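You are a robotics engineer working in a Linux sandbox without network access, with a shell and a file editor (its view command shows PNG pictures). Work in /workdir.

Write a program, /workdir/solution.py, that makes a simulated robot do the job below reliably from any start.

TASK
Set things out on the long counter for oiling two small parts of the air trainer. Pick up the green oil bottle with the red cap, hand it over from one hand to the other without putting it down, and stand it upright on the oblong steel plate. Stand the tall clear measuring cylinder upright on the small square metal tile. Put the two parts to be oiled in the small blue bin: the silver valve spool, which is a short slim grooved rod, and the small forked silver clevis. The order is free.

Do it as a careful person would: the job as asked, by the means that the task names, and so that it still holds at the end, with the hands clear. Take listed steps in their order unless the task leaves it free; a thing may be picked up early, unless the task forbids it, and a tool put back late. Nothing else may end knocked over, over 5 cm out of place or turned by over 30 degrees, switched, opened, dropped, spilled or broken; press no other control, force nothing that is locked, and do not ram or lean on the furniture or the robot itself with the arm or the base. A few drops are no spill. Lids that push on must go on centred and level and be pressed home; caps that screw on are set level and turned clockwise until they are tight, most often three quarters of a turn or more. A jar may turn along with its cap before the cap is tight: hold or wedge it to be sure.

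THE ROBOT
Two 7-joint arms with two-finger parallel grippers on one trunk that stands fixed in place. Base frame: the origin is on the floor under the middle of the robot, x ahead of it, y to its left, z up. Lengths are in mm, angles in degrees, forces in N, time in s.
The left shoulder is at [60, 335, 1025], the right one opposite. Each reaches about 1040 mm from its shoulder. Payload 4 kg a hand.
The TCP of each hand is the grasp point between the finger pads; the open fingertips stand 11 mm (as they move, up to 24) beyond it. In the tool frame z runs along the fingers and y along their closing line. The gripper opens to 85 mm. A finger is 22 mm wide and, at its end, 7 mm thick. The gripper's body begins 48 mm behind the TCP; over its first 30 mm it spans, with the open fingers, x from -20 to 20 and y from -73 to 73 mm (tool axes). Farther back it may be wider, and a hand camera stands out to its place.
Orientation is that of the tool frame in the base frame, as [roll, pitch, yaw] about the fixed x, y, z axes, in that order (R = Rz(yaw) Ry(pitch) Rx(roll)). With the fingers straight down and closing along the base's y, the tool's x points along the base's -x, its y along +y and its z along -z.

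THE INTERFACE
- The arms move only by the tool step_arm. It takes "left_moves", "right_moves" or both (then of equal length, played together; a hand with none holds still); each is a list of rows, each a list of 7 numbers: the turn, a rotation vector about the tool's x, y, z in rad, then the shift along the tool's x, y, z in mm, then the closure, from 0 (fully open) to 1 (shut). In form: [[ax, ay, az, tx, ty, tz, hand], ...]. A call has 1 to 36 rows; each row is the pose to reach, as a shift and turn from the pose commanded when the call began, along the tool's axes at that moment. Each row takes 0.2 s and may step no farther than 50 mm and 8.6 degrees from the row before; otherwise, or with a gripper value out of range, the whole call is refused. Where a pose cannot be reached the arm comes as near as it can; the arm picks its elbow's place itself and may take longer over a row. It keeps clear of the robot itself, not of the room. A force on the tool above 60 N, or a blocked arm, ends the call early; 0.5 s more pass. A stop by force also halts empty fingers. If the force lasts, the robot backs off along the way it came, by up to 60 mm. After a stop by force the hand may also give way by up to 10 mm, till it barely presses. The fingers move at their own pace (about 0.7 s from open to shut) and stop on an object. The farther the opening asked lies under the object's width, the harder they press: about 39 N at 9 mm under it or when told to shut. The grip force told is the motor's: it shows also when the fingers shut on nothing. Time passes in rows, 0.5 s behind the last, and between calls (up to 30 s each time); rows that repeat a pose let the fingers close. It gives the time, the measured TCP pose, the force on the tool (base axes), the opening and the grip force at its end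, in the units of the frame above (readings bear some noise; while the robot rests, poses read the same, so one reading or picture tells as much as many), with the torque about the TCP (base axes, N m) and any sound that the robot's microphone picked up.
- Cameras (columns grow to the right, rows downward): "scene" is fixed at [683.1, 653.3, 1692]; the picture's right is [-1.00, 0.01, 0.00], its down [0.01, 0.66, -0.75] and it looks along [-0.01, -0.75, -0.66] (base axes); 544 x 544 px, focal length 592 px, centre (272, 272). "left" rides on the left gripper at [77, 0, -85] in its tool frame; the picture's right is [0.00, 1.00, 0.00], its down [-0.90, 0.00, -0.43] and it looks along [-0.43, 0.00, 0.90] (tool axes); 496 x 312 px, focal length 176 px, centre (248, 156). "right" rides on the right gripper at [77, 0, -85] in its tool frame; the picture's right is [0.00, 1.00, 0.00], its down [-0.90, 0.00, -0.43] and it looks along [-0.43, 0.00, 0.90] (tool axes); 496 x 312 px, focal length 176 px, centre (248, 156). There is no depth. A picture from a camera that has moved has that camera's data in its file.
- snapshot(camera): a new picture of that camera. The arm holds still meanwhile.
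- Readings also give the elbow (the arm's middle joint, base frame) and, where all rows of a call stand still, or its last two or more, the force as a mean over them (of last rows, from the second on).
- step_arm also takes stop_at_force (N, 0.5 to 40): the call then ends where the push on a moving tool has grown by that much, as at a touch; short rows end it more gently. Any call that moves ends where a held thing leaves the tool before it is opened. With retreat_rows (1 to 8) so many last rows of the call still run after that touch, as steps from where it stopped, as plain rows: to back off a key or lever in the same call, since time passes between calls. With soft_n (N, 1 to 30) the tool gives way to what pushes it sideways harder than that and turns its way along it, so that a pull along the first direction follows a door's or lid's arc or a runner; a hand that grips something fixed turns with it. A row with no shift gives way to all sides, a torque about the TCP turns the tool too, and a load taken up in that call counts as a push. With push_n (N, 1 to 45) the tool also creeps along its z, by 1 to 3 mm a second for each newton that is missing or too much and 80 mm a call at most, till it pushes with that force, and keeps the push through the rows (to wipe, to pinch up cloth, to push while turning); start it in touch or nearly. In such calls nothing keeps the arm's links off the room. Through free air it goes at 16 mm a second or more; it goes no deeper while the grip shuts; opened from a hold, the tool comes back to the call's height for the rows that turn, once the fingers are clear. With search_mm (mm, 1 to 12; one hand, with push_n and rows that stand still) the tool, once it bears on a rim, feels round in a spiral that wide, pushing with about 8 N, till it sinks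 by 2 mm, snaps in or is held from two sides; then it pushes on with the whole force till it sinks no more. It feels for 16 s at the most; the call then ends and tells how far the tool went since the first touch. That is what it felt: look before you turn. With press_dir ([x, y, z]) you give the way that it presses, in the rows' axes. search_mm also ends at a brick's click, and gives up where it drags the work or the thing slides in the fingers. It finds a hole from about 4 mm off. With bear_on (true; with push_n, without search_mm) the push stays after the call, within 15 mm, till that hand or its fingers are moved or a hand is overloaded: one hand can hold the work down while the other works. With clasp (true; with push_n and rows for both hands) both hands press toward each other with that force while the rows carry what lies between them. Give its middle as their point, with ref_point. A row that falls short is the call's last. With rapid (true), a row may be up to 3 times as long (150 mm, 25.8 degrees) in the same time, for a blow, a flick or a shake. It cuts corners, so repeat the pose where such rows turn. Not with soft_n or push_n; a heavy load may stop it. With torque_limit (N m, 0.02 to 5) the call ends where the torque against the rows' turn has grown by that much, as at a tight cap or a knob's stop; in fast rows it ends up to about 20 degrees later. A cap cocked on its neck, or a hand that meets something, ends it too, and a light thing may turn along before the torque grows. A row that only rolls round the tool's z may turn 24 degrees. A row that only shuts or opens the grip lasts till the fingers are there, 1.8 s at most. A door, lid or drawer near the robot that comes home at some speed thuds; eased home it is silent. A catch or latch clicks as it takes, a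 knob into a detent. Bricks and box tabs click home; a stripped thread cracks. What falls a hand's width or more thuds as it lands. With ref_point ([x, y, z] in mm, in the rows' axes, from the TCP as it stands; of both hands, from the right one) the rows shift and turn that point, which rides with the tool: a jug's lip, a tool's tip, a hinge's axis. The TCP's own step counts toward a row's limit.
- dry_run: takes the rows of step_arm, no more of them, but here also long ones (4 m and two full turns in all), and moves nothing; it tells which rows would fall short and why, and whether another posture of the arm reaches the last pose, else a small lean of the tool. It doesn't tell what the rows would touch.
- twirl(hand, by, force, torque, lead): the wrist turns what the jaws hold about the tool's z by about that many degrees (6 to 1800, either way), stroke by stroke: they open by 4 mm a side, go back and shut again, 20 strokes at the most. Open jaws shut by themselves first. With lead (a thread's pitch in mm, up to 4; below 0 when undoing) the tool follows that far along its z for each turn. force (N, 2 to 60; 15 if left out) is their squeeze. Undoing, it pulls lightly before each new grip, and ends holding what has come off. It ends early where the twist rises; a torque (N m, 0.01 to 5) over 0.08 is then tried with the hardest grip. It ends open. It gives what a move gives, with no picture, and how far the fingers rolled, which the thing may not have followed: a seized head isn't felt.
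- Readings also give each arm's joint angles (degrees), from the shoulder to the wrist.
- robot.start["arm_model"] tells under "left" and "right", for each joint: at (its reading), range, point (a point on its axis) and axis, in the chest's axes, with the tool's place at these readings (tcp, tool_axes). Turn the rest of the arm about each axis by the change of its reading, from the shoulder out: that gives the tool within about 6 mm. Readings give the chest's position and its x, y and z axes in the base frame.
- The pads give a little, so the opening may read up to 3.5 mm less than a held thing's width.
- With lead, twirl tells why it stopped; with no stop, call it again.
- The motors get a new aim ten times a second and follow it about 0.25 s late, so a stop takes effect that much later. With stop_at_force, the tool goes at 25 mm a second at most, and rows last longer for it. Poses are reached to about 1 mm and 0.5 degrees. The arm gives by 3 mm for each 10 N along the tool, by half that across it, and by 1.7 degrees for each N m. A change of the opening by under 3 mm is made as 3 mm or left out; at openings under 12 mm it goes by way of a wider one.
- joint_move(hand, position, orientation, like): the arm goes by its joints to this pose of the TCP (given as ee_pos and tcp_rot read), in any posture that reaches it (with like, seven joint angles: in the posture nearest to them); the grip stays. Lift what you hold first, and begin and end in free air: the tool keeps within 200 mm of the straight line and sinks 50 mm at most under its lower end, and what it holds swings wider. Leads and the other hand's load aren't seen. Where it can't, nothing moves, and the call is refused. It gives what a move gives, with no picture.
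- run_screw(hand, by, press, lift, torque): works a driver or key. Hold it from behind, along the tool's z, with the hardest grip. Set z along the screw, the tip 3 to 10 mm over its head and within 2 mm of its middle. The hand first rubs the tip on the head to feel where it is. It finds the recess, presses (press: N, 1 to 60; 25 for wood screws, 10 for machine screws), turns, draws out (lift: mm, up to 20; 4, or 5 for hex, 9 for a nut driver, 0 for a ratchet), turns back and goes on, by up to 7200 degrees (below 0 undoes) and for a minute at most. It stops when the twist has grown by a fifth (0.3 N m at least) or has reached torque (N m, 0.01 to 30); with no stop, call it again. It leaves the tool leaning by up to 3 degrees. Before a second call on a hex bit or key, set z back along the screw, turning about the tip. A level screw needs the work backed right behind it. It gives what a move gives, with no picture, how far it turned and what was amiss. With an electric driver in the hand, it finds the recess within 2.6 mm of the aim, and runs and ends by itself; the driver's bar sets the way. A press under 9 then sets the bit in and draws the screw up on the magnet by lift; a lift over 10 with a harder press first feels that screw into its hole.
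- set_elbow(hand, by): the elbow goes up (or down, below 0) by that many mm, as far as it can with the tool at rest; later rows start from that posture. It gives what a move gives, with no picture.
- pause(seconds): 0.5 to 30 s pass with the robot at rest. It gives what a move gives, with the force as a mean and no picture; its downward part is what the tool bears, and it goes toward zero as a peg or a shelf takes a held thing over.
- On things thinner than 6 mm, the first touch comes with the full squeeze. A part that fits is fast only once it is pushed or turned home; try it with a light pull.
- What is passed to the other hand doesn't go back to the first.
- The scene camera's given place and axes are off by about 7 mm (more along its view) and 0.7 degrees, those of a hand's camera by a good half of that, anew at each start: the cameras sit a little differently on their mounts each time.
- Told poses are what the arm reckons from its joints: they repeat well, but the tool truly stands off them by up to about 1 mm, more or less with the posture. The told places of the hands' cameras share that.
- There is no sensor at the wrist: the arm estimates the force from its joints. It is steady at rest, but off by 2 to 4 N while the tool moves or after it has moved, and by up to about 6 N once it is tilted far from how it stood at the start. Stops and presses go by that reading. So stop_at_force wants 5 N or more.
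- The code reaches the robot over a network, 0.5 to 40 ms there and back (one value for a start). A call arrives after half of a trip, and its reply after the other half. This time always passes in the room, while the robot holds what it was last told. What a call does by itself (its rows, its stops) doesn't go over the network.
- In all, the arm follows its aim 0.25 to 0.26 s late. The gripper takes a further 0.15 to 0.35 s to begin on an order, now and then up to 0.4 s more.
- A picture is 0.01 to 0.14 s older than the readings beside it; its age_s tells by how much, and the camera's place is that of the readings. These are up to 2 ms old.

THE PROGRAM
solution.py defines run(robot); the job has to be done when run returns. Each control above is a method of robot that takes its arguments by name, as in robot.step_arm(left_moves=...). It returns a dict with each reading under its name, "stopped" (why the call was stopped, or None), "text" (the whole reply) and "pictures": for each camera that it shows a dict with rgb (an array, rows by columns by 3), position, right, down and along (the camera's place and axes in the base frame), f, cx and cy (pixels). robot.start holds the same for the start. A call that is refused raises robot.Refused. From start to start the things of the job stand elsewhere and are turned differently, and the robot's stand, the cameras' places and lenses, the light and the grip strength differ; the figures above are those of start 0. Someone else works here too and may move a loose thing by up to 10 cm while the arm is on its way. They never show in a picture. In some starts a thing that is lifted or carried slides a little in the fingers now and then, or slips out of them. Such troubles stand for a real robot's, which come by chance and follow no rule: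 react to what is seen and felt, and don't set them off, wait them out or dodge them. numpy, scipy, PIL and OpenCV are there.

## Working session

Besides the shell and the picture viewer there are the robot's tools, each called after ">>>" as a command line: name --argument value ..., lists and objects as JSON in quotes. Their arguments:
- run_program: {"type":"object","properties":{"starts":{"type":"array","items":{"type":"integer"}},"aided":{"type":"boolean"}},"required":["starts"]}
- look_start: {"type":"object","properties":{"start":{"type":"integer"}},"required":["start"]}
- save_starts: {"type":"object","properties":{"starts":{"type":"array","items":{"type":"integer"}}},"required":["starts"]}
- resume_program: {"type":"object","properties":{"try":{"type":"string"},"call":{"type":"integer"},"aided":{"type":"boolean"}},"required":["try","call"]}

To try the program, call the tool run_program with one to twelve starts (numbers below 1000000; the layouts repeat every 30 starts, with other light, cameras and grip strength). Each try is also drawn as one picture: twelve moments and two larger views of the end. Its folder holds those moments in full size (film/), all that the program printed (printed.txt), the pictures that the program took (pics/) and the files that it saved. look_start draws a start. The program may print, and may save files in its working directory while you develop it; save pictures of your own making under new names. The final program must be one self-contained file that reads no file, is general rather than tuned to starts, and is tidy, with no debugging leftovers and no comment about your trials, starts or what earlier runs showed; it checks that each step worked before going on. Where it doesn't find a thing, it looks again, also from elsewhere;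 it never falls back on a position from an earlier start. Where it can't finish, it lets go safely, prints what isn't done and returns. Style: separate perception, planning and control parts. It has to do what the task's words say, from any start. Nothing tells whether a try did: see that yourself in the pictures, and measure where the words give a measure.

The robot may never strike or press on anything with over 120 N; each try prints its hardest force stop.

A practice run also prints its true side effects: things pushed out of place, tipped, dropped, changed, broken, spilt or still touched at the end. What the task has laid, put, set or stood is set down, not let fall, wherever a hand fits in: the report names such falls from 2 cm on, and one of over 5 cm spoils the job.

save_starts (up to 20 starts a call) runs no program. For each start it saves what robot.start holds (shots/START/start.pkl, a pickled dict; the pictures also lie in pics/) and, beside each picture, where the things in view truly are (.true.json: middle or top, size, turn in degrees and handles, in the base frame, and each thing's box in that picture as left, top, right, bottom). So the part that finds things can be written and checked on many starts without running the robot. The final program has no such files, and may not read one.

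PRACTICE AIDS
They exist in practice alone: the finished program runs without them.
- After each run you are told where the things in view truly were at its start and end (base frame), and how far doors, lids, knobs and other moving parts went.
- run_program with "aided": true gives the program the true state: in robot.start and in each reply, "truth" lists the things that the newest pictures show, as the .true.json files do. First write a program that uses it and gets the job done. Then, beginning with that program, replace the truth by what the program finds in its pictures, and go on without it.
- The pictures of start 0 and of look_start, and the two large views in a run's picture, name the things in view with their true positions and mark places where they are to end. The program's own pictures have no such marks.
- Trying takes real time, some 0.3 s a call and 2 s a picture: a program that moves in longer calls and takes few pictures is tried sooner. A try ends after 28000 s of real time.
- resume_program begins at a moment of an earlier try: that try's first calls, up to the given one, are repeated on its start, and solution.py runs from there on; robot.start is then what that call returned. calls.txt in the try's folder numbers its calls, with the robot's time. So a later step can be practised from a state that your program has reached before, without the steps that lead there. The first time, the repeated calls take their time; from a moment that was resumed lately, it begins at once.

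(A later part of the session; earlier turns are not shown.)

```bash
cd /workdir/dev; cat parts/15_search.py
```

```text
# --------------------------------------------------------------------------
# Perception: finding things
# --------------------------------------------------------------------------

SHORT_OUTLINE = 60.0
CANDIDATES = 8
BATCH = 600
BUSIEST = 1500
SURE = {"bottle": 0.25, "bin": 0.3, "valve": 0.2, "supply": 0.3, "plate": 0.35, "tile": 0.28,
        "spool": 0.15, "clevis": 0.3, "cylinder": 0.17}


@dataclass
class Fit:
    """A pose of a thing, how well it matches, and how many pixels of its outline are in view."""

    thing: Thing = None
    score: float = 0.0
    shown: float = 0.0

    def __bool__(self):
        return self.thing is not None

    @property
    def sure(self):
        return bool(self) and self.score > SURE[self.thing.name]


def mouth_of(box):
    """The inner corners of the bin's rim."""
    return box.centre + (box.top - box.centre[2]) * UP + 1.35 * BIN_INSIDE * level(box.yaw + np.arange(45, 360, 90))


class Matcher:
    """Rates poses of one thing on a support by how well its outline and its colour show in some views."""

    def __init__(self, name, views, things, support, near):
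        self.name, self.shape, self.views, self.support = name, SHAPES[name], views, support
        self.fine, self.coarse = [], []
        hiding = [thing for other, thing in things.items()
                  if other not in (name, support) and not (other == "cylinder" and name == "tile")]
        for view in views:
            free = np.float32(view.free & ~view.cover(outline_points(thing, view) for thing in hiding))
            if support == "bin":
                free *= view.cover([mouth_of(things["bin"])])
            fault = 1 - view.tints[..., TINTS[name]] if name in TINTS else view.tints.max(-1)
            pixels_per_mm = view.f / length(near - view.position)
            scale = 1 if pixels_per_mm < 0.75 else 2 if pixels_per_mm < 1.6 else 4
            for maps, (edges, stir) in ((self.fine, view.edges(max(scale // 2, 1))), (self.coarse, view.edges(scale))):
                maps.append([np.dstack([edges * free[..., None], free]), np.dstack([fault * free, stir * free, free])])
            self.coarse[-1][0] = blur(self.coarse[-1][0], 1.3 * scale)

    def evidence(self, view, edges, looks, centres, axes):
        """For each pose: edges found on the outline, its length in view, and the looks within and round it."""
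        frames = frames_of(self.shape, centres, axes, view)
        turn, shift = np.float32(view.axes.T @ frames), np.float32((centres - view.position) @ view.axes)[..., None]
        points, steps, seen = self.shape.outline(-(shift * turn).sum(1))
        x, y, z = (turn @ points + shift).transpose(1, 0, 2)
        dx, dy, dz = (turn @ steps).transpose(1, 0, 2)
        z = np.maximum(z, 1e-3)
        dx, dy = (dx - x * dz / z) * view.f / z, (dy - y * dz / z) * view.f / z
        plus, cross, free = sample(edges, *view.pixels(x, y, z)).transpose(2, 0, 1)
        squared = dx * dx + dy * dy + 1e-9
        weight = seen * np.minimum(np.sqrt(squared), 8)
        found = (weight * (plus * (dy * dy - dx * dx) - 2 * cross * dx * dy) / squared).sum(1)
        shown = (weight * free).sum(1)
        trust = np.clip((shown / (weight.sum(1) + 1e-9) - 0.2) / 0.5, 0, 1)
        within, around = (sample(looks, *view.pixels(*(turn @ np.float32(marks) + shift).transpose(1, 0, 2))).sum(1)
                          for marks in (self.shape.core, self.shape.halo))
        return trust[:, None] * np.column_stack([found, shown, within, around])

    def cues(self, centres, axes, maps):
        """For each pose: the share of its outline that shows, its length, wrong colour, and stir within and round it."""
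        sums = np.zeros((len(centres), 8))
        for view, (edges, looks) in zip(self.views, maps):
            *pixels, depth = view.project(centres)
            reach = view.middle + 0.4 * max(SIZES[self.name]) * view.f / np.maximum(depth, 1)[:, None]
            rows = np.flatnonzero((abs(np.transpose(pixels) - view.middle) < reach).all(-1) & (depth > 1))
            for i in range(0, len(rows), BATCH):
                batch = rows[i:i + BATCH]
                sums[batch] += self.evidence(view, edges, looks, centres[batch], axes[batch])
        found, shown, fault, within, inner, _, around, outer = sums.T
        fault = (fault + 0.5 * (self.name in TINTS)) / (inner + 0.5)
        within, around = (within + 0.1) / (inner + 0.5), (around + 0.1) / (outer + 0.5)
        return found / (shown + SHORT_OUTLINE), shown, fault, within, around

    def rate(self, centres, axes, maps):
        """Each pose's score, and the length of its outline that is in view."""
        scores, shown, fault, within, around = self.cues(centres, axes, maps)
        if self.support == "bin":
            return scores * (1 - fault ** 2) * np.clip(2 * within, 0, 1.3), shown
        if self.name in PARTS:
            return scores * (1 - around) * np.clip(2 * (within - around) + 0.3, 0.1, 2), shown
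        if self.name in ("plate", "tile", "cylinder"):
            scores *= 1 - within
        return scores * (1 - fault ** 2), shown

    def fit(self, thing):
        scores, shown = self.rate(thing.centre[None], thing.axis[None], self.fine)
        return Fit(thing, scores[0], shown[0])

    def refine(self, centre, axis, shifts=np.eye(3)[:2], hinge=UP):
        """Climbs to the best pose nearby, shifting along two directions and turning about a hinge."""
        turn = np.degrees(5.0 / max(SIZES[self.name])) * (abs(axis @ hinge) < 0.9)
        moves = grid((0, -1, 1), (0, -1, 1), (0, -1, 1) if turn else (0,)).reshape(-1, 3)
        for maps, step in ((self.coarse, 1), (self.fine, 0.4), (self.fine, 0.15)):
            for _ in range(5):
                centres = centre + 2.5 * step * moves[:, :2] @ shifts
                axes = turn_about(hinge, turn * step * moves[:, 2]) @ axis
                scores, shown = self.rate(centres, axes, maps)
                best = scores.argmax()
                centre, axis = centres[best], axes[best]
                if best == 0:
                    break
        return Fit(Thing(self.name, centre, axis), scores[best], shown[best])

    def busiest(self, places):
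        """The places round which most edges of the right colour lie."""
        total = 0
        for view, (_, looks) in zip(self.views, self.coarse):
            *pixels, depth = view.project(np.resize(places, (len(places) // 1000 + 1, 1000, 3)))
            spread = np.clip(0.3 * max(SIZES[self.name]) * view.f / max(np.median(depth), 300), 1, 15)
            fault, stir, free = looks.transpose(2, 0, 1)
            total += sample(blur(np.dstack([stir * (1 - fault), free]), spread), *pixels).reshape(-1, 2)
        return places[np.argsort(-(total[:, 0] / (total[:, 1] + 0.3))[:len(places)])[:BUSIEST]]

    def search(self, places, standing):
        """The best fits with the thing's middle near any of the places."""
        axes = UP[None]
        if not standing:
            axes = level(np.arange(0, PERIODS.get(self.name, 180), np.degrees(13.0 / max(SIZES[self.name]))))
            places = self.busiest(places) if len(places) > BUSIEST else places
        scores = self.rate(np.repeat(places, len(axes), 0), np.tile(axes, (len(places), 1)), self.coarse)[0]
        scores = scores.reshape(len(places), -1)
        fits = []
        while len(fits) < CANDIDATES and scores.max() > 0.01:
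            i, j = np.unravel_index(scores.argmax(), scores.shape)
            fits.append(self.refine(places[i], axes[j]))
            scores[length(places - places[i]) < 12] = 0
        return fits


def best_fit(fits):
    return max(fits, key=lambda fit: fit.score, default=Fit())


def search(name, views, things, near=None, reach=np.inf, lying=False):
    """Fits of a thing at all free places of the counter and of what it may rest on."""
    size = Thing(name, UP, level(0.0) if lying else UP).size
    step = 4.0 if max(size) < 100 or name == "cylinder" else 6.0
    area = grid(*(np.arange(*span, step) for span in WORK_AREA), [COUNTER]).reshape(-1, 3)
    if "supply" in things:
        area = area[(area[:, 0] < TRAINER_FRONT + 40) | (area[:, 1] < trainer_side(things))]
    if near is not None:
        area = area[length((area - near)[:, :2]) < reach]
    gaps = {other: thing.gap_to(area) for other, thing in things.items() if other != name and thing.foot < COUNTER + 20}
    fits = []
    for support in ("counter", *(other for other in SUPPORTS.get(name, ()) if other in gaps and not lying)):
        allowed = np.ones(len(area), bool)
        for other, gap in gaps.items():
            allowed &= gap < 0 if other == support else gap > 0.3 * min(size[:2]) * (support == "counter")
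        if allowed.any():
            places = area[allowed]
            places[:, 2] = (things[support].seat if support in things else COUNTER) + size[2] / 2
            matcher = Matcher(name, views, things, support, places.mean(0))
            fits += matcher.search(places, name in PROFILES and not lying)
    return fits
```

```bash
cd /workdir/dev; cat parts/17_world.py
```

```text
# --------------------------------------------------------------------------
# Perception: keeping track of the things
# --------------------------------------------------------------------------

MOVED_AT_MOST = 135.0
WELL_SHOWN = 50.0


def clearly_better(new, old):
    return new.score > 1.12 * old.score + 0.02


class World:
    """What the pictures have shown of the things and of the cameras."""

    def __init__(self):
        self.mounts = {}
        self.things = {}
        self.fits = {}
        self.refuted = []

    def view(self, camera, picture, balls):
        view = View(camera, picture, balls)
        view.remount(self.mounts.get(camera, np.zeros(6)))
        return view

    def best_real(self, fits):
        """The best fit, but rather not one at a place where a close look has shown nothing."""
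        def refuted(thing):
            return any(ghost.name == thing.name and length(ghost.centre - thing.centre) < 15 for ghost in self.refuted)

        return max(fits, key=lambda fit: (fit.sure and not refuted(fit.thing), fit.score), default=Fit())

    def find(self, names, views):
        """Searches the whole counter for things; the first views also tell how the cameras are mounted."""
        self.mounts = self.mounts or calibrate(views)
        for name in names:
            fit = self.best_real(search(name, views, self.things))
            if name in PROFILES and fit.score < 1.5 * SURE[name]:
                fit = self.best_real([*search(name, views, self.things, lying=True), *filter(None, [fit])])
            if fit.sure:
                self.things[name] = fit.thing

    def follow(self, name, views, loads):
        """Keeps a thing where it was, unless the views show it elsewhere or plainly not there."""
        thing, others = self.things[name], {**self.things, **loads}
        matcher = Matcher(name, views, others, support_of(thing, self.things), thing.centre)
        old, new = matcher.fit(thing), matcher.refine(thing.centre, thing.axis)
        self.fits[name] = new
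        if new.score > 0.7 * SURE[name]:
            if clearly_better(new, old):
                self.things[name] = new.thing
        elif old.shown > WELL_SHOWN:
            found = self.best_real(search(name, views, others, thing.centre, MOVED_AT_MOST))
            if found.score > 1.2 * SURE[name]:
                self.things[name], self.fits[name] = found.thing, found

    def update(self, views, loads):
        """Follows all things, and tells whether any has changed its place."""
        before = dict(self.things)
        for name in SIZES:
            if name in self.things:
                self.follow(name, views, loads)
        return any(self.things[name] is not thing for name, thing in before.items())

    def confirm(self, name):
        """Forgets a thing if the last look has shown its place without it; tells whether it is still known."""
        if name in self.things and self.fits[name].shown > WELL_SHOWN and self.fits[name].score < 0.5 * SURE[name]:
            self.refuted.append(self.things.pop(name))
        return name in self.things

    def in_hand(self, vessel, axes, views):
        """A held vessel as the views show it: it may have slid or tilted between the pads."""
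        ahead = np.cross(vessel.axis, axes[:, 1])
        matcher = Matcher(vessel.name, views, {}, None, vessel.centre)
        slides = grid(np.arange(-12.0, 91, 3), np.arange(-9, 10, 3), np.arange(-15, 16, 3)).reshape(-1, 3)
        centres = vessel.centre + slides[:, :2] @ np.array([-vessel.axis, ahead])
        tilts = turn_about(axes[:, 1], slides[:, 2]) @ vessel.axis
        starts = np.argsort(-matcher.rate(centres, tilts, matcher.coarse)[0])[:4]
        new = best_fit(matcher.refine(centre, axis, np.array([vessel.axis, ahead]), axes[:, 1])
                       for centre, axis in [(vessel.centre, vessel.axis), *zip(centres[starts], tilts[starts])])
        return new.thing if new.score > 0.7 * SURE[vessel.name] and clearly_better(new, matcher.fit(vessel)) else vessel
```

```bash
cd /workdir/dev; cat parts/30_control.py
```

```text
# --------------------------------------------------------------------------
# Control: the arms
# --------------------------------------------------------------------------

SQUEEZE = 11.0
TOUCH_FORCE = 6.0
BUMP_FORCE = 12.0
MOST_ROWS = 36
REFUSED = "was refused a move"


class Setback(Exception):
    """A step didn't work out; the job gets the hands free, looks again and plans anew."""


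class Body:
    """The two arms: their readings, their loads and their elementary moves."""

    def __init__(self, robot):
        self.robot = robot
        self.reading = robot.start
        chest = np.array(robot.start["chest position"])
        self.arms = {hand: Arm(robot.start["arm_model"][hand], chest) for hand in HANDS}
        self.closure = dict.fromkeys(HANDS, 0.0)
        self.held = dict.fromkeys(HANDS)

    def joints(self, hand):
        return np.array(self.reading[f"{hand}_joint angles"])

    def opening(self, hand):
        return min(self.reading[f"{hand}_opening"], FULL_OPENING)

    def tool(self, hand):
        axes = Rotation.from_euler("xyz", self.reading[f"{hand}_tcp_rot"], degrees=True).as_matrix()
        return np.array(self.reading[f"{hand}_ee_pos"]), axes

    def pose(self, hand):
        return pose_of(*self.tool(hand))

    def load(self, hand):
        return self.held[hand].thing_at(*self.tool(hand))

    def balls(self, hand, loaded=True):
        load = self.held[hand] if loaded else None
        return np.vstack(self.arms[hand].balls(self.joints(hand), self.opening(hand), load))

    def feels(self, hand, grip):
        """Whether the fingers stand as they do with that grip's thing between them."""
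        return -6 < self.opening(hand) - grip.width < 5

    def call(self, control, **arguments):
        """Runs a control and gives the reason why it stopped early, if it did."""
        try:
            self.reading = control(**arguments)
        except self.robot.Refused as refusal:
            return f"{REFUSED}: {refusal}"
        return self.reading["stopped"]

    def glide_through(self, hand, poses, feel=None):
        """Moves the tool through poses, one a row; with feel, only until it meets that force."""
        for first in range(0, len(poses), MOST_ROWS):
            some, (position, axes) = poses[first:first + MOST_ROWS], self.tool(hand)
            turns = Rotation.from_matrix(axes.T @ tool_axes(some[:, 3], some[:, 4])).as_rotvec()
            rows = np.column_stack([turns, (some[:, :3] - position) @ axes, np.full(len(some), self.closure[hand])])
            options = {"stop_at_force": feel} if feel else {}
            stopped = self.call(self.robot.step_arm, **{f"{hand}_moves": rows.tolist()}, **options)
            if stopped:
                return stopped
        return None

    def glide(self, hand, pose, step=12.0, feel=None):
        start = self.pose(hand)
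        return self.glide_through(hand, between(start, start + pose_change(start, pose), step), feel)

    def swing(self, hand, leg):
        angles = Rotation.from_matrix(leg.axes).as_euler("xyz", degrees=True)
        return self.call(self.robot.joint_move, hand=hand, position=leg.position.tolist(),
                         orientation=angles.tolist(), like=leg.joints.tolist())

    def set_opening(self, hand, opening):
        closure = float(np.clip(1 - opening / FULL_OPENING, 0, 1))
        if closure != self.closure[hand]:
            self.closure[hand] = closure
            self.call(self.robot.step_arm, **{f"{hand}_moves": [[0, 0, 0, 0, 0, 0, closure]] * 3})


# --------------------------------------------------------------------------
# Control: the job
# --------------------------------------------------------------------------

LOOKOUTS = (
    {"left": ((430, 150, 1250, 0, 65), (670, 130, 1220, -8, 55), (560, 10, 1210, -65, 62)),
     "right": ((430, -430, 1250, 0, 65), (620, -470, 1230, -10, 50), (580, -230, 1210, 65, 62))},
    {"left": ((470, 260, 1150, -20, 75), (770, 200, 1150, -5, 55), (700, -40, 1150, -30, 55)),
     "right": ((450, -150, 1150, 25, 75), (760, -300, 1150, 0, 55), (560, -600, 1150, -25, 70))},
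)
MOST_ROUNDS = 16
MOST_STAGES = 45
MOST_LEGS = 15
TRIES = 3


class Job:
    """Does the four transfers, looking before, during and after each step."""

    def __init__(self, robot):
        self.body = Body(robot)
        self.world = World()
        self.giver = None
        self.keeper = None
        self.failures = []
        self.ways_out = {}

    @property
    def planner(self):
        return Planner(self.body.arms, self.world.things, self.giver, self.keeper, self.failures)

    def space(self, hand, blind=False):
        return Space(self.body.arms[hand], self.world.things, self.body.balls(OTHER[hand]), blind)

    # Looking

    def snap(self, camera):
        picture = self.body.robot.snapshot(camera=camera)["pictures"][camera]
        return self.world.view(camera, picture, np.vstack([self.body.balls(hand, loaded=False) for hand in HANDS]))

    def look(self):
        """Brings the things and the loads up to date, and tells whether anything has changed."""
        body, views = self.body, [self.snap(camera) for camera in CAMERAS]
        changed, loads = False, {}
        for hand, grip in body.held.items():
            if grip:
                load, (position, axes) = body.load(hand), body.tool(hand)
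                loads[grip.name] = seen = self.world.in_hand(load, axes, views) if grip.name in PROFILES else load
                if seen is not load:
                    body.held[hand] = replace(grip, centre=(seen.centre - position) @ axes, axis=seen.axis @ axes)
                    changed = True
        return self.world.update(views, loads) or changed

    def survey(self):
        """Looks from several places for the things that aren't known, and from others if that isn't enough."""
        views = []
        for lookouts in LOOKOUTS:
            missing = [name for name in SIZES if name not in self.world.things]
            if not missing:
                return
            for hand in HANDS if self.world.things else ():
                with suppress(Setback):
                    self.park(hand)
            for hand in HANDS:
                self.body.set_opening(hand, FULL_OPENING)
                for pose in (*lookouts[hand], PARKED[hand]):
                    with suppress(Setback):
                        self.travel(hand, np.array(pose, float), blind=True)
                        views.append(self.snap(hand))
            views.append(self.snap("scene"))
            self.world.find(missing, views)

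    # Moving

    def check(self, hand, stopped=None):
        """Raises a setback if a hand has lost its load or a move was cut short."""
        for holder, grip in self.body.held.items():
            if grip and not self.body.feels(holder, grip):
                self.body.held[holder] = None
                opening = FULL_OPENING if grip.name in PROFILES else grip.width
                self.ways_out.setdefault(holder, (opening, raised(self.body.pose(holder), 130)))
                raise Setback(f"the {holder} hand has no hold of the {grip.name}")
        if stopped:
            raise Setback(f"the {hand} hand {stopped}")

    def travel(self, hand, pose, blind=False, watch=None):
        """Takes an empty hand to a pose through free air; calls watch at the halts on the way."""
        body, barred, legs = self.body, [], []
        for _ in range(MOST_LEGS):
            legs = legs or self.space(hand, blind).legs(body.joints(hand), pose, body.opening(hand), barred, watch)
            if not legs:
                break
            leg = legs.pop(0)
            stopped = body.swing(hand, leg)
            if stopped and stopped.startswith(REFUSED):
                barred, legs = [*barred, leg.bound_for], []
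                continue
            self.check(hand, stopped)
            if not legs:
                return
            if watch and watch():
                legs = []
        raise Setback(f"the {hand} hand has no free way")

    def park(self, hand):
        if length(pose_change(self.body.pose(hand), PARKED[hand])) > 10:
            self.travel(hand, PARKED[hand])

    def withdraw(self, hand):
        """Opens a hand and takes it out by the way that was noted for it."""
        if hand in self.ways_out:
            opening, pose = self.ways_out.pop(hand)
            self.body.held[hand] = None
            self.body.set_opening(hand, opening)
            if self.body.glide(hand, pose):
                self.body.glide(hand, pose, 4.0, BUMP_FORCE)

    def way(self, hand, aim, hover, support):
        """The choice of aim that the load can be hauled to, and the poses on the way there."""
        grip, start = self.body.held[hand], self.body.pose(hand)
        for _ in range(2 * TRIES):
            choice = (support is None or support in self.world.things) and aim(grip, start)
            if not choice:
                break
            goal = raised(choice.pose, hover)
            if length(pose_change(start, goal)) < 4:
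                return choice, ()
            poses = self.space(hand).haul(self.body.joints(hand), start, goal, grip, support)
            if poses is not None:
                return choice, poses
            self.failures.append((hand, choice.pose))
        raise Setback(f"the {hand} hand has no free way for the {grip.name}")

    def carry(self, hand, aim, hover, support=None, fussy=True):
        """Takes a load in stages to just over the pose that aim chooses, and gives that choice."""
        body, poses = self.body, None
        for _ in range(MOST_STAGES):
            if self.look() or poses is None:
                if fussy and body.held[hand].precarious:
                    raise Setback(f"the load has slid too far in the {hand} hand")
                choice, poses = self.way(hand, aim, hover, support)
            if not len(poses):
                if support and not self.world.confirm(support):
                    raise Setback(f"the {support} isn't seen from close by")
                return choice
            stage, poses = np.split(poses, [self.space(hand).stage(poses, choice.grip)])
            self.check(hand, body.glide_through(hand, stage))
            if length((body.pose(hand) - stage[-1])[:3]) > 10:
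                self.fail(choice, "falls short")
        raise Setback(f"the {hand} hand doesn't get there")

    def fail(self, choice, how):
        self.failures.append((choice.hand, choice.pose))
        raise Setback(f"the {choice.hand} hand {how} with the {choice.grip.name}")

    # Skills

    def grasp(self, choice, locate):
        """Comes up to a thing, correcting by what locate gives after each look, and shuts the fingers on it."""
        body, hand, grip = self.body, choice.hand, choice.grip
        planned, door = locate(), backed_off(choice.pose, APPROACH)

        def aim():
            thing = locate()
            turn = 0 if thing.standing else wrap(thing.yaw - planned.yaw, 180)
            if length(thing.centre - planned.centre) > 9 or abs(turn) > 12:
                raise Setback(f"the {grip.name} isn't where it was")
            return grip.poses(thing.centre, choice.pose[3] + turn, choice.pose[4])

        def watch():
            changed = self.look()
            aim()
            return changed

        body.set_opening(hand, grip.opening)
        try:
            self.travel(hand, door, watch=watch)
        except Setback:
            self.failures.append((hand, choice.pose))
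            raise
        for distance in (35, 0):
            self.look()
            pose = backed_off(aim(), distance)
            if grip.name in self.world.things and not self.world.confirm(grip.name):
                raise Setback(f"the {grip.name} isn't seen from close by")
            self.ways_out[hand] = grip.opening, door
            body.glide(hand, pose, 8.0, BUMP_FORCE)
            self.check(hand)
            if length((body.pose(hand) - pose)[:3]) > 4:
                self.fail(choice, "can't get at its place")
        body.set_opening(hand, grip.width + 5)
        body.set_opening(hand, grip.width - SQUEEZE)
        if not body.feels(hand, grip):
            self.fail(choice, "has missed its grip")
        body.held[hand] = grip

    def pick_up(self, choice):
        hand, name = choice.hand, choice.grip.name
        self.park(OTHER[hand])
        self.grasp(choice, lambda: self.world.things[name])
        draw = self.planner.draw(hand, self.world.things[name])
        del self.world.things[name], self.ways_out[hand]
        pose = self.body.pose(hand) + draw
        if length(draw) > 0:
            self.check(hand, self.body.glide(hand, pose, 4.0))
        self.check(hand, self.body.glide(hand, raised(pose, LIFT), 7.0))

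    def hand_over(self, take):
        """The giver offers the bottle over the counter, and lets go once the other hand holds it."""
        body, giver, receiver = self.body, take.hand, OTHER[take.hand]
        self.giver = giver
        meeting = self.planner.meeting(take, body.pose(giver))
        if not meeting:
            self.fail(take, "finds no place to meet the other")
        self.carry(giver, lambda grip, _: meeting.adapted_to(grip), 0.0)
        choice = self.planner.take_over(receiver, body.held[giver], body.load(giver), body.balls(giver, loaded=False))
        if not choice:
            self.fail(meeting, "leaves the other no room")
        self.grasp(choice, lambda: body.load(giver))
        del self.ways_out[receiver]
        self.ways_out[giver] = FULL_OPENING, backed_off(body.pose(giver), APPROACH)
        self.withdraw(giver)
        self.check(receiver)
        self.look()
        if body.load(receiver).foot < COUNTER + 3:
            raise Setback("the bottle has sunk onto the counter")
        self.keeper = receiver

    def set_down(self, choice):
        """Sinks a load until it rests, lets go and backs off."""
        body, hand, pose = self.body, choice.hand, choice.pose.copy()
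        surface = pose[2] - choice.grip.hang(pose[4])
        for _ in range(TRIES):
            stopped = body.pose(hand)[2] > pose[2] + 10 and body.glide(hand, raised(pose, 9), 4.0, TOUCH_FORCE)
            stopped = stopped or body.glide(hand, raised(pose, -12), 1.0, TOUCH_FORCE)
            self.check(hand)
            if not stopped or body.pose(hand)[2] > pose[2] + 4:
                self.look()
                pose[2] = surface + body.held[hand].hang(pose[4])
            if body.pose(hand)[2] < pose[2] + 4:
                return self.release(hand, surface, choice.grip.opening, backed_off(body.pose(hand), APPROACH))
        return self.fail(choice, "meets something on the way down")

    def release(self, hand, surface, opening, way_out):
        load = self.body.load(hand)
        self.ways_out[hand] = opening, way_out
        self.withdraw(hand)
        self.world.things[load.name] = come_to_rest(load, surface)
        self.look()
        self.world.confirm(load.name)

    def stand_on_goal(self, hand):
        goal = GOALS[self.body.held[hand].name]
        self.set_down(self.carry(hand, lambda grip, start: self.planner.onto_goal(hand, grip, start[3]), HOVER, goal))

    def lay_in_bin(self, hand):
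        body = self.body
        choice = self.carry(hand, lambda grip, start: self.planner.into_bin(hand, grip, start[3]), OVER_BIN, "bin")
        body.glide(hand, raised(choice.pose, -1), 3.0, TOUCH_FORCE)
        self.check(hand)
        floor = self.world.things["bin"].seat
        if body.pose(hand)[2] > max(choice.pose[2] + 4, floor + choice.grip.hang(choice.pose[4]) + 17):
            body.glide(hand, raised(choice.pose, OVER_BIN), 8.0)
            self.fail(choice, "meets something in the bin")
        self.release(hand, floor, choice.grip.width + 6, raised(choice.pose, OVER_BIN))

    def put_aside(self, hand, place=None):
        """Leaves a load on bare counter: at a place, or as near as can be."""
        def aim(grip, start):
            planner = self.planner
            return planner.stand(hand, grip, place, start[3]) if place else planner.put_aside(hand, grip, start)

        self.set_down(self.carry(hand, aim, CARRY_HEIGHTS[0], fussy=False))

    def insist(self, hand, action, *arguments):
        """Does something with a load, and again after a setback while the hand still holds it."""
        for tries_left in reversed(range(TRIES)):
            try:
                return action(*arguments)
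            except Setback as setback:
                if not (tries_left and self.body.held[hand]):
                    raise
                print(f"Trying again: {setback}.")
                self.withdraw(OTHER[hand])

    def transfer(self, choice):
        hand, name = choice.hand, choice.grip.name
        self.pick_up(choice)
        if choice.aside:
            return self.put_aside(hand, choice.aside if choice.aside.standing else None)
        if choice.leave.hand != hand:
            self.insist(hand, self.hand_over, choice)
            self.park(hand)
            hand = OTHER[hand]
        return self.insist(hand, self.lay_in_bin if name in PARTS else self.stand_on_goal, hand)

    # The whole

    def undone(self):
        things = self.world.things
        return [name for name in GOALS if not in_place(name, things) or (name == "bottle" and not self.keeper)]

    def get_free(self):
        """Leaves any load in a safe place and takes both hands out from among the things."""
        for hand in list(self.ways_out):
            self.withdraw(hand)
        for hand in HANDS:
            if self.body.held[hand]:
                try:
                    self.park(OTHER[hand])
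                    self.insist(hand, self.put_aside, hand)
                except Setback:
                    self.let_down(hand)

    def let_down(self, hand):
        """Sinks a load straight down until it meets something, and lets go there."""
        body = self.body
        if body.held[hand]:
            pose = body.pose(hand)
            pose[2] = COUNTER + body.held[hand].hang(pose[4]) - 10
            body.glide(hand, pose, 2.0, TOUCH_FORCE)
            self.ways_out[hand] = body.held[hand].opening, backed_off(body.pose(hand), APPROACH)
        self.withdraw(hand)

    def round(self):
        """Does the next open step, or checks the result; tells whether there is nothing left to do."""
        if any(name not in self.world.things for name in (*GOALS, *GOALS.values())):
            self.survey()
        names = [name for name in self.undone() if {name, GOALS[name]} <= set(self.world.things)]
        choice = names and self.planner.next_take(names)
        if choice:
            self.transfer(choice)
            return False
        undone = self.undone()
        for hand in HANDS:
            self.park(hand)
        self.look()
        for name in GOALS:
            self.world.confirm(name)
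        return self.undone() == undone

    def do(self):
        for _ in range(MOST_ROUNDS):
            try:
                if self.round():
                    break
            except Setback as setback:
                print(f"Planning anew: {setback}.")
                self.get_free()
                self.look()


def run(robot):
    job = Job(robot)
    try:
        job.do()
    except Exception as error:
        print(f"Giving up: {error!r}.")
        for hand in HANDS:
            job.let_down(hand)
    for name in job.undone():
        print(f"Not done: the {name} isn't known to be set out on or in the {GOALS[name]}.")
```

```bash
cd /workdir/dev; sed -n 1,400p parts/20_planning.py
```

```text
# --------------------------------------------------------------------------
# Planning: the arms
# --------------------------------------------------------------------------

PAD_HALF_WIDTH = 11.0
ARM_WEIGHTS = (18.2, 20.4, 11.1)  # the arm's weight as shared out to its elbow, wrist and TCP
WRIST_BALLS = np.array(
    [(0, y, -68, 20) for y in (-12, 12)]
    + [(0, y, -90, 22) for y in (-20, 20)]
    + [(-40, y, z, 15) for y in (-8, 8) for z in (-95, -110)]
    + [(84, 0, -99, 21), (55, 0, -115, 10)]
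    + [(62, y, -154, 24) for y in (-30, 0, 30)]
    + [(0, 0, z, 41) for z in (-135, -170, -205, -240)]
    + [(0, 0, -275, 54), (0, 0, -310, 64)], float)


def fingertip(opening):
    """How far the fingertips stand beyond the TCP; they swing out as they shut."""
    return np.sqrt(57.0 ** 2 - (opening / 2 - 5) ** 2) - 32


def pad_balls(opening):
    tip = fingertip(opening)
    return np.array([(x, side * (opening / 2 + 3.5), tip - back, 3.5) for side in (-1, 1)
                     for x in (-7.5, 0, 7.5) for back in (3.5, 13, 24, 34)])


def hand_balls(opening):
    """Balls (x, y, z, radius) round the hand behind its pads, in the tool frame."""
    half, out = opening / 2, fingertip(opening) - fingertip(FULL_OPENING)
    links = [(10, half + 7, out - 35), (5, half + 22, out - 41), (5, 0.8 * half + 31, out - 63),
             (5, 0.5 * half + 43, 1.5 * out - 84), (10, half / 2 + 12, out / 2 - 53)]
    fingers = [(sx * x, sy * y, z, 10) for x, y, z in links for sx in (-1, 1) for sy in (-1, 1)]
    return np.vstack([fingers, WRIST_BALLS])


def carried(balls, position, axes):
    """Balls of the tool frame at one or more poses of the tool."""
    centres = position[..., None, :] + balls[:, :3] @ np.swapaxes(axes, -1, -2)
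    return np.concatenate([centres, np.broadcast_to(balls[:, 3:], centres.shape[:-1] + (1,))], -1)


class Arm:
    """Kinematics of one arm, with its elbow kept up."""

    def __init__(self, model, chest):
        self.at = np.array(model["at"])
        self.limits = np.array(model["range"])
        self.points = np.array(model["point"]) + chest
        self.axes = unit(np.array(model["axis"]))
        self.tcp = np.array(model["tcp"]) + chest
        self.tool = np.array(model["tool_axes"]).T
        tcp, self.stretched_tool, points, axes = self.forward(np.zeros(7))
        self.signs = np.sign(axes[:, 1] + axes[:, 2])
        self.shoulder = np.array([*points[0, :2], points[1, 2]])
        self.upper, self.fore, self.hand = np.diff([*points[[1, 3, 5], 2], tcp[2]])

    def forward(self, joints):
        """The tool's position and axes, and each joint's point and axis."""
        turn, shift = np.eye(3), np.zeros(joints.shape[:-1] + (3,))
        points, axes = [], []
        for i, (point, axis) in enumerate(zip(self.points, self.axes)):
            points.append(turn @ point + shift)
            axes.append(np.broadcast_to(turn @ axis, shift.shape))
            turn = turn @ turn_about(axis, joints[..., i] - self.at[i])
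            shift = points[-1] - turn @ point
        return turn @ self.tcp + shift, turn @ self.tool, np.stack(points, -2), np.stack(axes, -2)

    def inverse(self, pose, flip=False):
        """Joint angles for poses (NaN out of reach). The wrist rather bends up for a low pitch, unless flipped."""
        axes = tool_axes(pose[..., 3], pose[..., 4])
        wrist = pose[..., :3] - self.hand * axes[..., 2] - self.shoulder
        cosine = (length(wrist) ** 2 - self.upper ** 2 - self.fore ** 2) / (2 * self.upper * self.fore)
        elbow = np.arccos(np.where(abs(cosine) < 1, cosine, np.nan))
        lean = np.arctan2(length(wrist[..., :2]), wrist[..., 2]) - np.arctan2(
            self.fore * np.sin(elbow), self.upper + self.fore * np.cos(elbow))
        pan, lean, elbow = heading_of(wrist), np.degrees(lean), np.degrees(elbow)
        m = turn_about((0, 1, 0), -lean - elbow) @ turn_about(UP, -pan) @ axes @ self.stretched_tool.T
        bias = np.clip((38 - pose[..., 4]) / 10, -0.7, 0.7) * length(m[..., :2, 2])
        s = np.where((m[..., 0, 2] < bias) != flip, -1.0, 1.0)
        twist, bend, roll = np.degrees([np.arctan2(s * m[..., 1, 2], s * m[..., 0, 2]),
                                        s * np.arccos(np.clip(m[..., 2, 2], -1, 1)),
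                                        np.arctan2(s * m[..., 2, 1], -s * m[..., 2, 0])])
        return np.stack([pan, lean, 0 * pan, elbow, twist, bend, roll], -1) * self.signs

    def slack(self, joints):
        """Degrees left to each joint's end, a stretched elbow counting as one."""
        slack = np.minimum(joints - self.limits[:, 0], self.limits[:, 1] - joints)
        slack[..., 3] = np.minimum(slack[..., 3], joints[..., 3] - 12)
        return np.nan_to_num(slack, nan=-1.0)

    def follow(self, joints, poses):
        """The postures that step_arm runs through along rows of poses: it turns the joints least."""
        track = []
        joints = np.broadcast_to(joints, (len(poses), 7))
        for pose in poses.transpose(1, 0, 2):
            for _ in range(2):
                position, axes, points, hinges = self.forward(joints)
                turn = np.cross(axes, tool_axes(pose[:, 3], pose[:, 4]), axis=1).sum(-1) / 2
                error = np.hstack([(pose[:, :3] - position) / 300, turn])
                rates = np.concatenate([np.cross(hinges, position[:, None] - points) / 300, hinges], -1)
                pull = np.linalg.solve(rates.transpose(0, 2, 1) @ rates + 1e-4 * np.eye(6), error[..., None])
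                joints = joints + np.clip(np.degrees(rates @ pull)[..., 0], -20, 20)
            track.append(joints)
        return np.stack(track, 1)

    def moment(self, joints, weight):
        """The moment (N m) of the arm and its load about the shoulder."""
        position, _, points, _ = self.forward(joints)
        elbow, wrist, tcp = (length((p - self.shoulder)[..., :2]) / 1000
                             for p in (points[..., 3, :], points[..., 5, :], position))
        return ARM_WEIGHTS[0] * elbow + ARM_WEIGHTS[1] * wrist + (ARM_WEIGHTS[2] + weight) * tcp

    def balls(self, joints, opening, load=None):
        """Balls round the arm, and round the pads with their load, in the base frame."""
        position, axes, points, _ = self.forward(joints)
        links = [points[..., a, :] + share * (points[..., b, :] - points[..., a, :])
                 for a, b, count in ((0, 1, 2), (1, 3, 7), (3, 5, 6))
                 for share in np.arange(count) / count]
        links = np.stack(links, -2)
        links = np.concatenate([links, np.full(links.shape[:-1] + (1,), 62.0)], -1)
        ends = pad_balls(opening) if load is None else np.vstack([pad_balls(opening), load.balls])
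        return (np.concatenate([links, carried(hand_balls(opening), position, axes)], -2),
                carried(ends, position, axes))


# --------------------------------------------------------------------------
# Planning: free space and paths
# --------------------------------------------------------------------------

TRAVEL_MARGIN = 18.0
HAUL_MARGIN = 12.0
LEAST_MARGIN = 2.5
AMPLE_MARGIN = 35.0
LEAST_SLACK = 5.0
EASY_MOMENT = 31.0
MOST_MOMENT = 34.0
PATH_TRIES = 1500
HALT_BEFORE = 120.0
CARRY_STEP = 12.0
CARRY_HEIGHTS = (50.0, 75.0, 115.0, 200.0)
DETOURS = (0, -40, 40, -85, 85, -145, 145, -220, 220)
SAFE_FROM_EDGE = WORK_AREA[0][0] + 120
FURNITURE = [("post", (-10, 0, 0, 0, 0, 60, 0, 2000)), ("bench end", (1100, -1330, 0, 500, 500, 0, 0, 2000))]
UNSEEN_THINGS = (900, 0, 0, 520, 1000, 0, 0, COUNTER + 182)

Leg = namedtuple("Leg", "position axes joints bound_for")


def prisms_of(thing):
    """Upright prisms (x, y, yaw, half length, half width, rounding, foot, top) round a thing."""
    (x, y), (a, b) = thing.centre[:2], thing.size[:2] / 2
    if thing.name == "bottle" and thing.standing:
        return [(x, y, 0, 0, 0, r, thing.foot, thing.foot + h) for r, h in ((a, 141), (25, 149), (15, 170))]
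    if thing.standing:
        return [(x, y, 0, 0, 0, a, thing.foot, thing.top)]
    if thing.name == "bin":
        wall = (a - BIN_INSIDE) / 2
        return [(*(thing.centre + (a - wall) * level(yaw))[:2], yaw, wall, a, 0, thing.foot, thing.top)
                for yaw in thing.yaw + np.arange(0, 360, 90)]
    return [(x, y, thing.yaw, a, b, 0, thing.foot, thing.top)]


def prism_gap(balls, prism):
    x, y, yaw, a, b, rounding, foot, top = prism
    c, s, _ = level(yaw)
    dx, dy = balls[..., 0] - x, balls[..., 1] - y
    u, v = abs(c * dx + s * dy) - a, abs(c * dy - s * dx) - b
    side = np.hypot(np.maximum(u, 0), np.maximum(v, 0)) + np.minimum(np.maximum(u, v), 0) - rounding
    over = np.maximum(balls[..., 2] - top, foot - balls[..., 2])
    gap = np.hypot(np.maximum(side, 0), np.maximum(over, 0)) + np.minimum(np.maximum(side, over), 0)
    return (gap - balls[..., 3]).min(-1)


def ball_gap(these, those):
    a, b = these[..., :3], those[..., :3]
    squares = (a ** 2).sum(-1)[..., :, None] + (b ** 2).sum(-1)[..., None, :] - 2 * a @ np.swapaxes(b, -1, -2)
    return (np.sqrt(np.maximum(squares, 0)) - these[..., :, None, 3] - those[..., None, :, 3]).min((-1, -2))


def between(start, goal, step, turn=4.0):
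    """Poses at even steps of at most so many mm and degrees, up to the goal."""
    count = max(1, int(np.ceil(max(length((goal - start)[:3]) / step, length((goal - start)[3:]) / turn))))
    return np.linspace(start, goal, count + 1)[1:]


class Space:
    """What one arm has to keep clear of: the counter, the things, the furniture, the other arm."""

    def __init__(self, arm, things, other=None, blind=False):
        self.arm = arm
        self.things = things
        self.other = other
        self.prisms = [(thing.name, prism) for thing in things.values() for prism in prisms_of(thing)] + FURNITURE
        self.prisms.append(("trainer", (TRAINER_FRONT + 500, trainer_side(things) + 500, 0, 500, 500, 0, 0, 2000)))
        if blind:
            self.prisms.append(("unseen", UNSEEN_THINGS))

    def outward(self, place):
        return heading_of(place[..., :3] - self.arm.shoulder)

    def clearance(self, joints, opening, load=None, touch=()):
        """The least gap in each posture. The pads and their load may meet what touch names."""
        body, ends = self.arm.balls(joints, opening, load)
        whole = np.concatenate([body, ends], -2)
        above = (body if "counter" in touch else whole)[..., 2:, :]
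        gaps = [(above[..., 2] - above[..., 3]).min(-1) - COUNTER]
        gaps += [prism_gap(body if name in touch else whole, prism) for name, prism in self.prisms]
        if self.other is not None:
            gaps.append(ball_gap(whole, self.other))
        return np.min(gaps, 0)

    def ground_gap(self, places, but=()):
        """How far places lie from the nearest thing, seen from above."""
        gaps = [thing.gap_to(places) for name, thing in self.things.items() if name not in but]
        return np.min(gaps + [np.full(places.shape[:-1], 1000.0)], 0)

    def rate(self, poses, opening, load=None, touch=(), ample=AMPLE_MARGIN):
        """How roomy and easy each row of poses is, at its worst; -inf where it can't be done."""
        joints = self.arm.inverse(poses)
        slack = self.arm.slack(joints)
        moment = self.arm.moment(np.nan_to_num(joints), WEIGHTS[load.name] if load else 0.0)
        able = (slack.min((-1, -2)) > LEAST_SLACK) & (moment.max(-1) < MOST_MOMENT)
        scores = np.full(len(poses), -np.inf)
        if able.any():
            joints = joints[able]
            gap = self.clearance(joints, opening, load, touch).min(-1)
            strain = 0.6 * np.maximum(22 - slack[able], 0).sum(-1) + 8 * np.maximum(moment[able] - EASY_MOMENT, 0)
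            strain += 5 * abs(np.sin(np.radians(joints[..., 4])) * np.sin(np.radians(joints[..., 5])))
            room = AMPLE_MARGIN * (2 * np.sqrt(np.clip(gap / ample, 0, 1)) - 1)
            scores[able] = np.where(gap > LEAST_MARGIN, room - strain.max(-1), -np.inf)
        return scores

    def spare_room(self, joints, opening, load, margin):
        """The room to spare along tracks of postures; near a tight end less than the margin is asked."""
        gaps, track = self.clearance(joints, opening, load), self.arm.forward(joints)[0]
        asked = [gaps[..., end] - 1.5 + 0.15 * np.maximum(length(track - track[..., end, :]) - 80, 0)
                 for end in (slice(1), slice(-1, None))]
        return (gaps - np.minimum(np.minimum(*asked), margin)).min(-1)

    def way_points(self, start, goal):
        """Poses above, beside and nearer the shoulder than both ends of a move and its middle."""
        poses = []
        for pose in pose_of(*self.arm.forward(np.array([start, (start + goal) / 2, goal]))[:2]):
            point, heading, pitch, outward = pose[:3], pose[3], pose[4], self.outward(pose)
            for rise, back in product((0, 50, 110, 180, 250), (0, 90, 220)):
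                place = point + rise * UP - back * level(outward)
                poses.append([*place, heading, pitch])
                if rise > 100:
                    poses.append([*place, outward, np.clip(pitch, 20, 55)])
            for rise, back, pan in product((30, 160), (60, 220), (-18, 18)):
                spoke = turn_about(UP, pan) @ (point - self.arm.shoulder - back * level(outward))
                poses.append([*(self.arm.shoulder + spoke + rise * UP), heading + pan, pitch])
        return np.array(poses)

    def passable(self, a, b, opening):
        """Whether the straight joint move from a to b is free."""
        return self.spare_room(np.linspace(a, b, 4 + int(abs(b - a).max() / 1.5)), opening, None, TRAVEL_MARGIN) > 0

    def halts(self, a, b):
        """Postures that cut a joint move into pieces which keep as near a straight line as joint_move wants."""
        for count in range(1, 7):
            cuts = np.linspace(a, b, count + 1)
            tracks = self.arm.forward(np.linspace(cuts[:-1], cuts[1:], 12))[0]
            stray = length(tracks - np.linspace(tracks[0], tracks[-1], 12)).max()
            if stray < 120 and (tracks[[0, -1], :, 2].min(0) - tracks[..., 2].min(0)).max() < 30:
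                break
        return list(cuts[1:])

    def legs(self, start, pose, opening, barred, wary):
        """The joint moves of a path; if wary, with a halt a little before its end."""
        path = self.path(start, pose, opening, barred)
        if not path:
            return []
        halts = [(halt, b) for a, b in zip(path, path[1:]) for halt in self.halts(a, b)]
        last = np.linspace(halts[-2][0] if len(halts) > 1 else start, path[-1], 40)
        left = length(self.arm.forward(last)[0] - pose[:3])
        if wary and left[0] > 1.5 * HALT_BEFORE:
            halts.insert(-1, (last[left > HALT_BEFORE][-1], path[-1]))
        legs = [Leg(*self.arm.forward(halt)[:2], halt, node) for halt, node in halts]
        return [*legs[:-1], Leg(pose[:3], tool_axes(*pose[3:]), path[-1], path[-1])]

    def path(self, start, pose, opening, barred):
        """For an empty hand: postures from the start on, joined by free joint moves; none without a way."""
        goal = self.arm.inverse(pose)
        if self.arm.slack(goal).min() < 1:
            return []
        vias = self.way_points(start, goal)
        nodes = np.vstack([start, goal, self.arm.inverse(vias), self.arm.inverse(vias, flip=True)])
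        keep = (self.arm.slack(nodes).min(-1) > LEAST_SLACK) & (abs(nodes[:, 4]) < 140)
        keep[keep] = self.clearance(nodes[keep], opening) > TRAVEL_MARGIN
        keep[:2] = True
        nodes = nodes[keep]
        position = self.arm.forward(nodes)[0]
        costs = 60 + length(position - position[:, None]) + 2 * abs(nodes - nodes[:, None]).max(-1)
        for joints in barred:
            costs[0, abs(nodes - joints).max(-1) < 3] = 0
        checked = set()
        for _ in range(PATH_TRIES):
            total, before = dijkstra(costs, indices=0, return_predecessors=True)
            if np.isinf(total[1]):
                break
            route = [1]
            while route[0] != 0:
                route.insert(0, before[route[0]])
            for i, j in zip(route, route[1:]):
                if (i, j) not in checked and not self.passable(nodes[i], nodes[j], opening):
                    costs[i, j] = costs[j, i] = 0
                    break
                checked.add((i, j))
            else:
                return list(nodes[route])
        return []

    def routes(self, start, goal, grip):
        """The corners of ways that rise to a height, bend once and come down at the goal."""
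        first, last = self.outward(start), self.outward(goal)
        goal = goal.copy()
        goal[3] = start[3] + wrap(last - first) + wrap(goal[3] - last) - wrap(start[3] - first)
        aside = np.array([*level(heading_of(goal - start) + 90), 0, 0])
        hang = max(grip.hang(start[4]), grip.hang(goal[4]))
        routes = []
        for height, share, offset in product(CARRY_HEIGHTS, (0.25, 0.5, 0.75), DETOURS):
            for turned, swerve in ((share, 0), (share, -25), (share, 25), (0, 0), (1, 0)):
                via = start + (share, share, share, turned, turned) * (goal - start) + offset * aside
                route = np.array([start, start, via + (0, 0, 0, swerve, 0), goal, goal])
                route[1:4, 2] = np.maximum(route[1:4, 2] - (6, 1000, 6), COUNTER + height + hang - 6) + 6
                routes.append(route)
        return np.array(routes)

    def haul(self, joints, start, goal, grip, support):
        """Poses along a free way for a load: low and over bare counter if it can be; None without a way."""
        routes = self.routes(start, goal, grip)
        tracks = np.concatenate([np.linspace(routes[:, i], routes[:, i + 1], count, False, axis=1)
                                 for i, count in enumerate((3, 12, 12, 3))] + [routes[:, 4:]], 1)
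        legs = np.diff(routes, axis=1)
        costs = (length(legs[..., :3]) + 0.5 * abs(legs[..., 2]) + 1.5 * length(legs[..., 3:])).sum(-1)
        costs += 0.3 * np.hypot(length(legs[..., :3]), 3 * length(legs[..., 3:])).sum(-1)
        ground = self.ground_gap(tracks[..., :3], [support]) - grip.width / 2
        costs += 12 * np.clip(np.minimum(ground[:, [0, -1]].min(-1), 20) - ground.min(-1), 0, 25)
        costs += 5 * np.maximum(min(start[0], goal[0], SAFE_FROM_EDGE) - tracks[..., 0].min(-1), 0)
        for batch in np.array_split(np.argsort(costs), 20):
            postures = self.arm.follow(joints, tracks[batch])
            room = self.spare_room(postures, grip.width, grip, HAUL_MARGIN)
            missed = length(self.arm.forward(postures)[0] - tracks[batch, :, :3]).max(-1)
            able = (room > 0) & (missed < 12) & (self.arm.slack(postures)[:, 3:].min((-1, -2)) > 1)
            able &= self.arm.moment(postures, WEIGHTS[grip.name])[:, 3:].max(-1) < MOST_MOMENT + 0.5
            if able.any():
                route = routes[batch[np.where(able, costs[batch] - 3 * np.minimum(room, 12), np.inf).argmin()]]
                return np.vstack([between(a, b, CARRY_STEP) for a, b in zip(route, route[1:]) if length(b - a) > 0])
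        return None

    def stage(self, poses, grip):
        """How many poses to go before the next look: few where a slipping vessel would sweep a thing along."""
        if grip.name in PARTS:
            return 16
        near = self.ground_gap(poses[:8, :3]) < grip.width / 2 + 3
        moving = length((poses[:8] - poses[0])[:, :2]) > 1
        return min(8, 3 + np.append(near & moving, True).argmax()) if (near & moving).any() else 8


# --------------------------------------------------------------------------
# Planning: grips and the order of the work
# --------------------------------------------------------------------------

APPROACH = 85.0
LIFT = 28.0
OVER_BIN = 75.0
HOVER = CARRY_HEIGHTS[0] - SIZES["plate"][2]
MEETINGS_TRIED = 10
TIP_GAP = 2.0
HIGH_GRIPS = {"bottle": 88.0, "cylinder": 95.0}
LOW_GRIP = 35.0
GRIP_SPACING = HIGH_GRIPS["bottle"] - LOW_GRIP
HIGHEST_HOLD = {"bottle": 130.0, "cylinder": 152.0}
LIFTING_REACH = 910.0
LONGEST_DRAW = 95.0
DROP_COSTS = {0: 0, 6: 9, 11: 17, 16: 32, 24: 70}
PLATE_LEEWAY = 20.0
PARKED = {"left": np.array([360.0, 380, 1230, -15, 55]), "right": np.array([350.0, -500, 1230, 10, 55])}


@dataclass
class Grip:
    """How a hand holds a thing: the thing's middle and long axis in the tool frame."""

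    name: str
    width: float
    centre: np.ndarray
    axis: np.ndarray
    merit: float = 0.0

    @property
    def opening(self):
        """The opening with which the fingers come and go."""
        return min(FULL_OPENING, self.width + (35 if self.name in PROFILES else 24))

    @property
    def upright_pitch(self):
        return np.degrees(np.arctan2(-self.axis[2], self.axis[0]))
```

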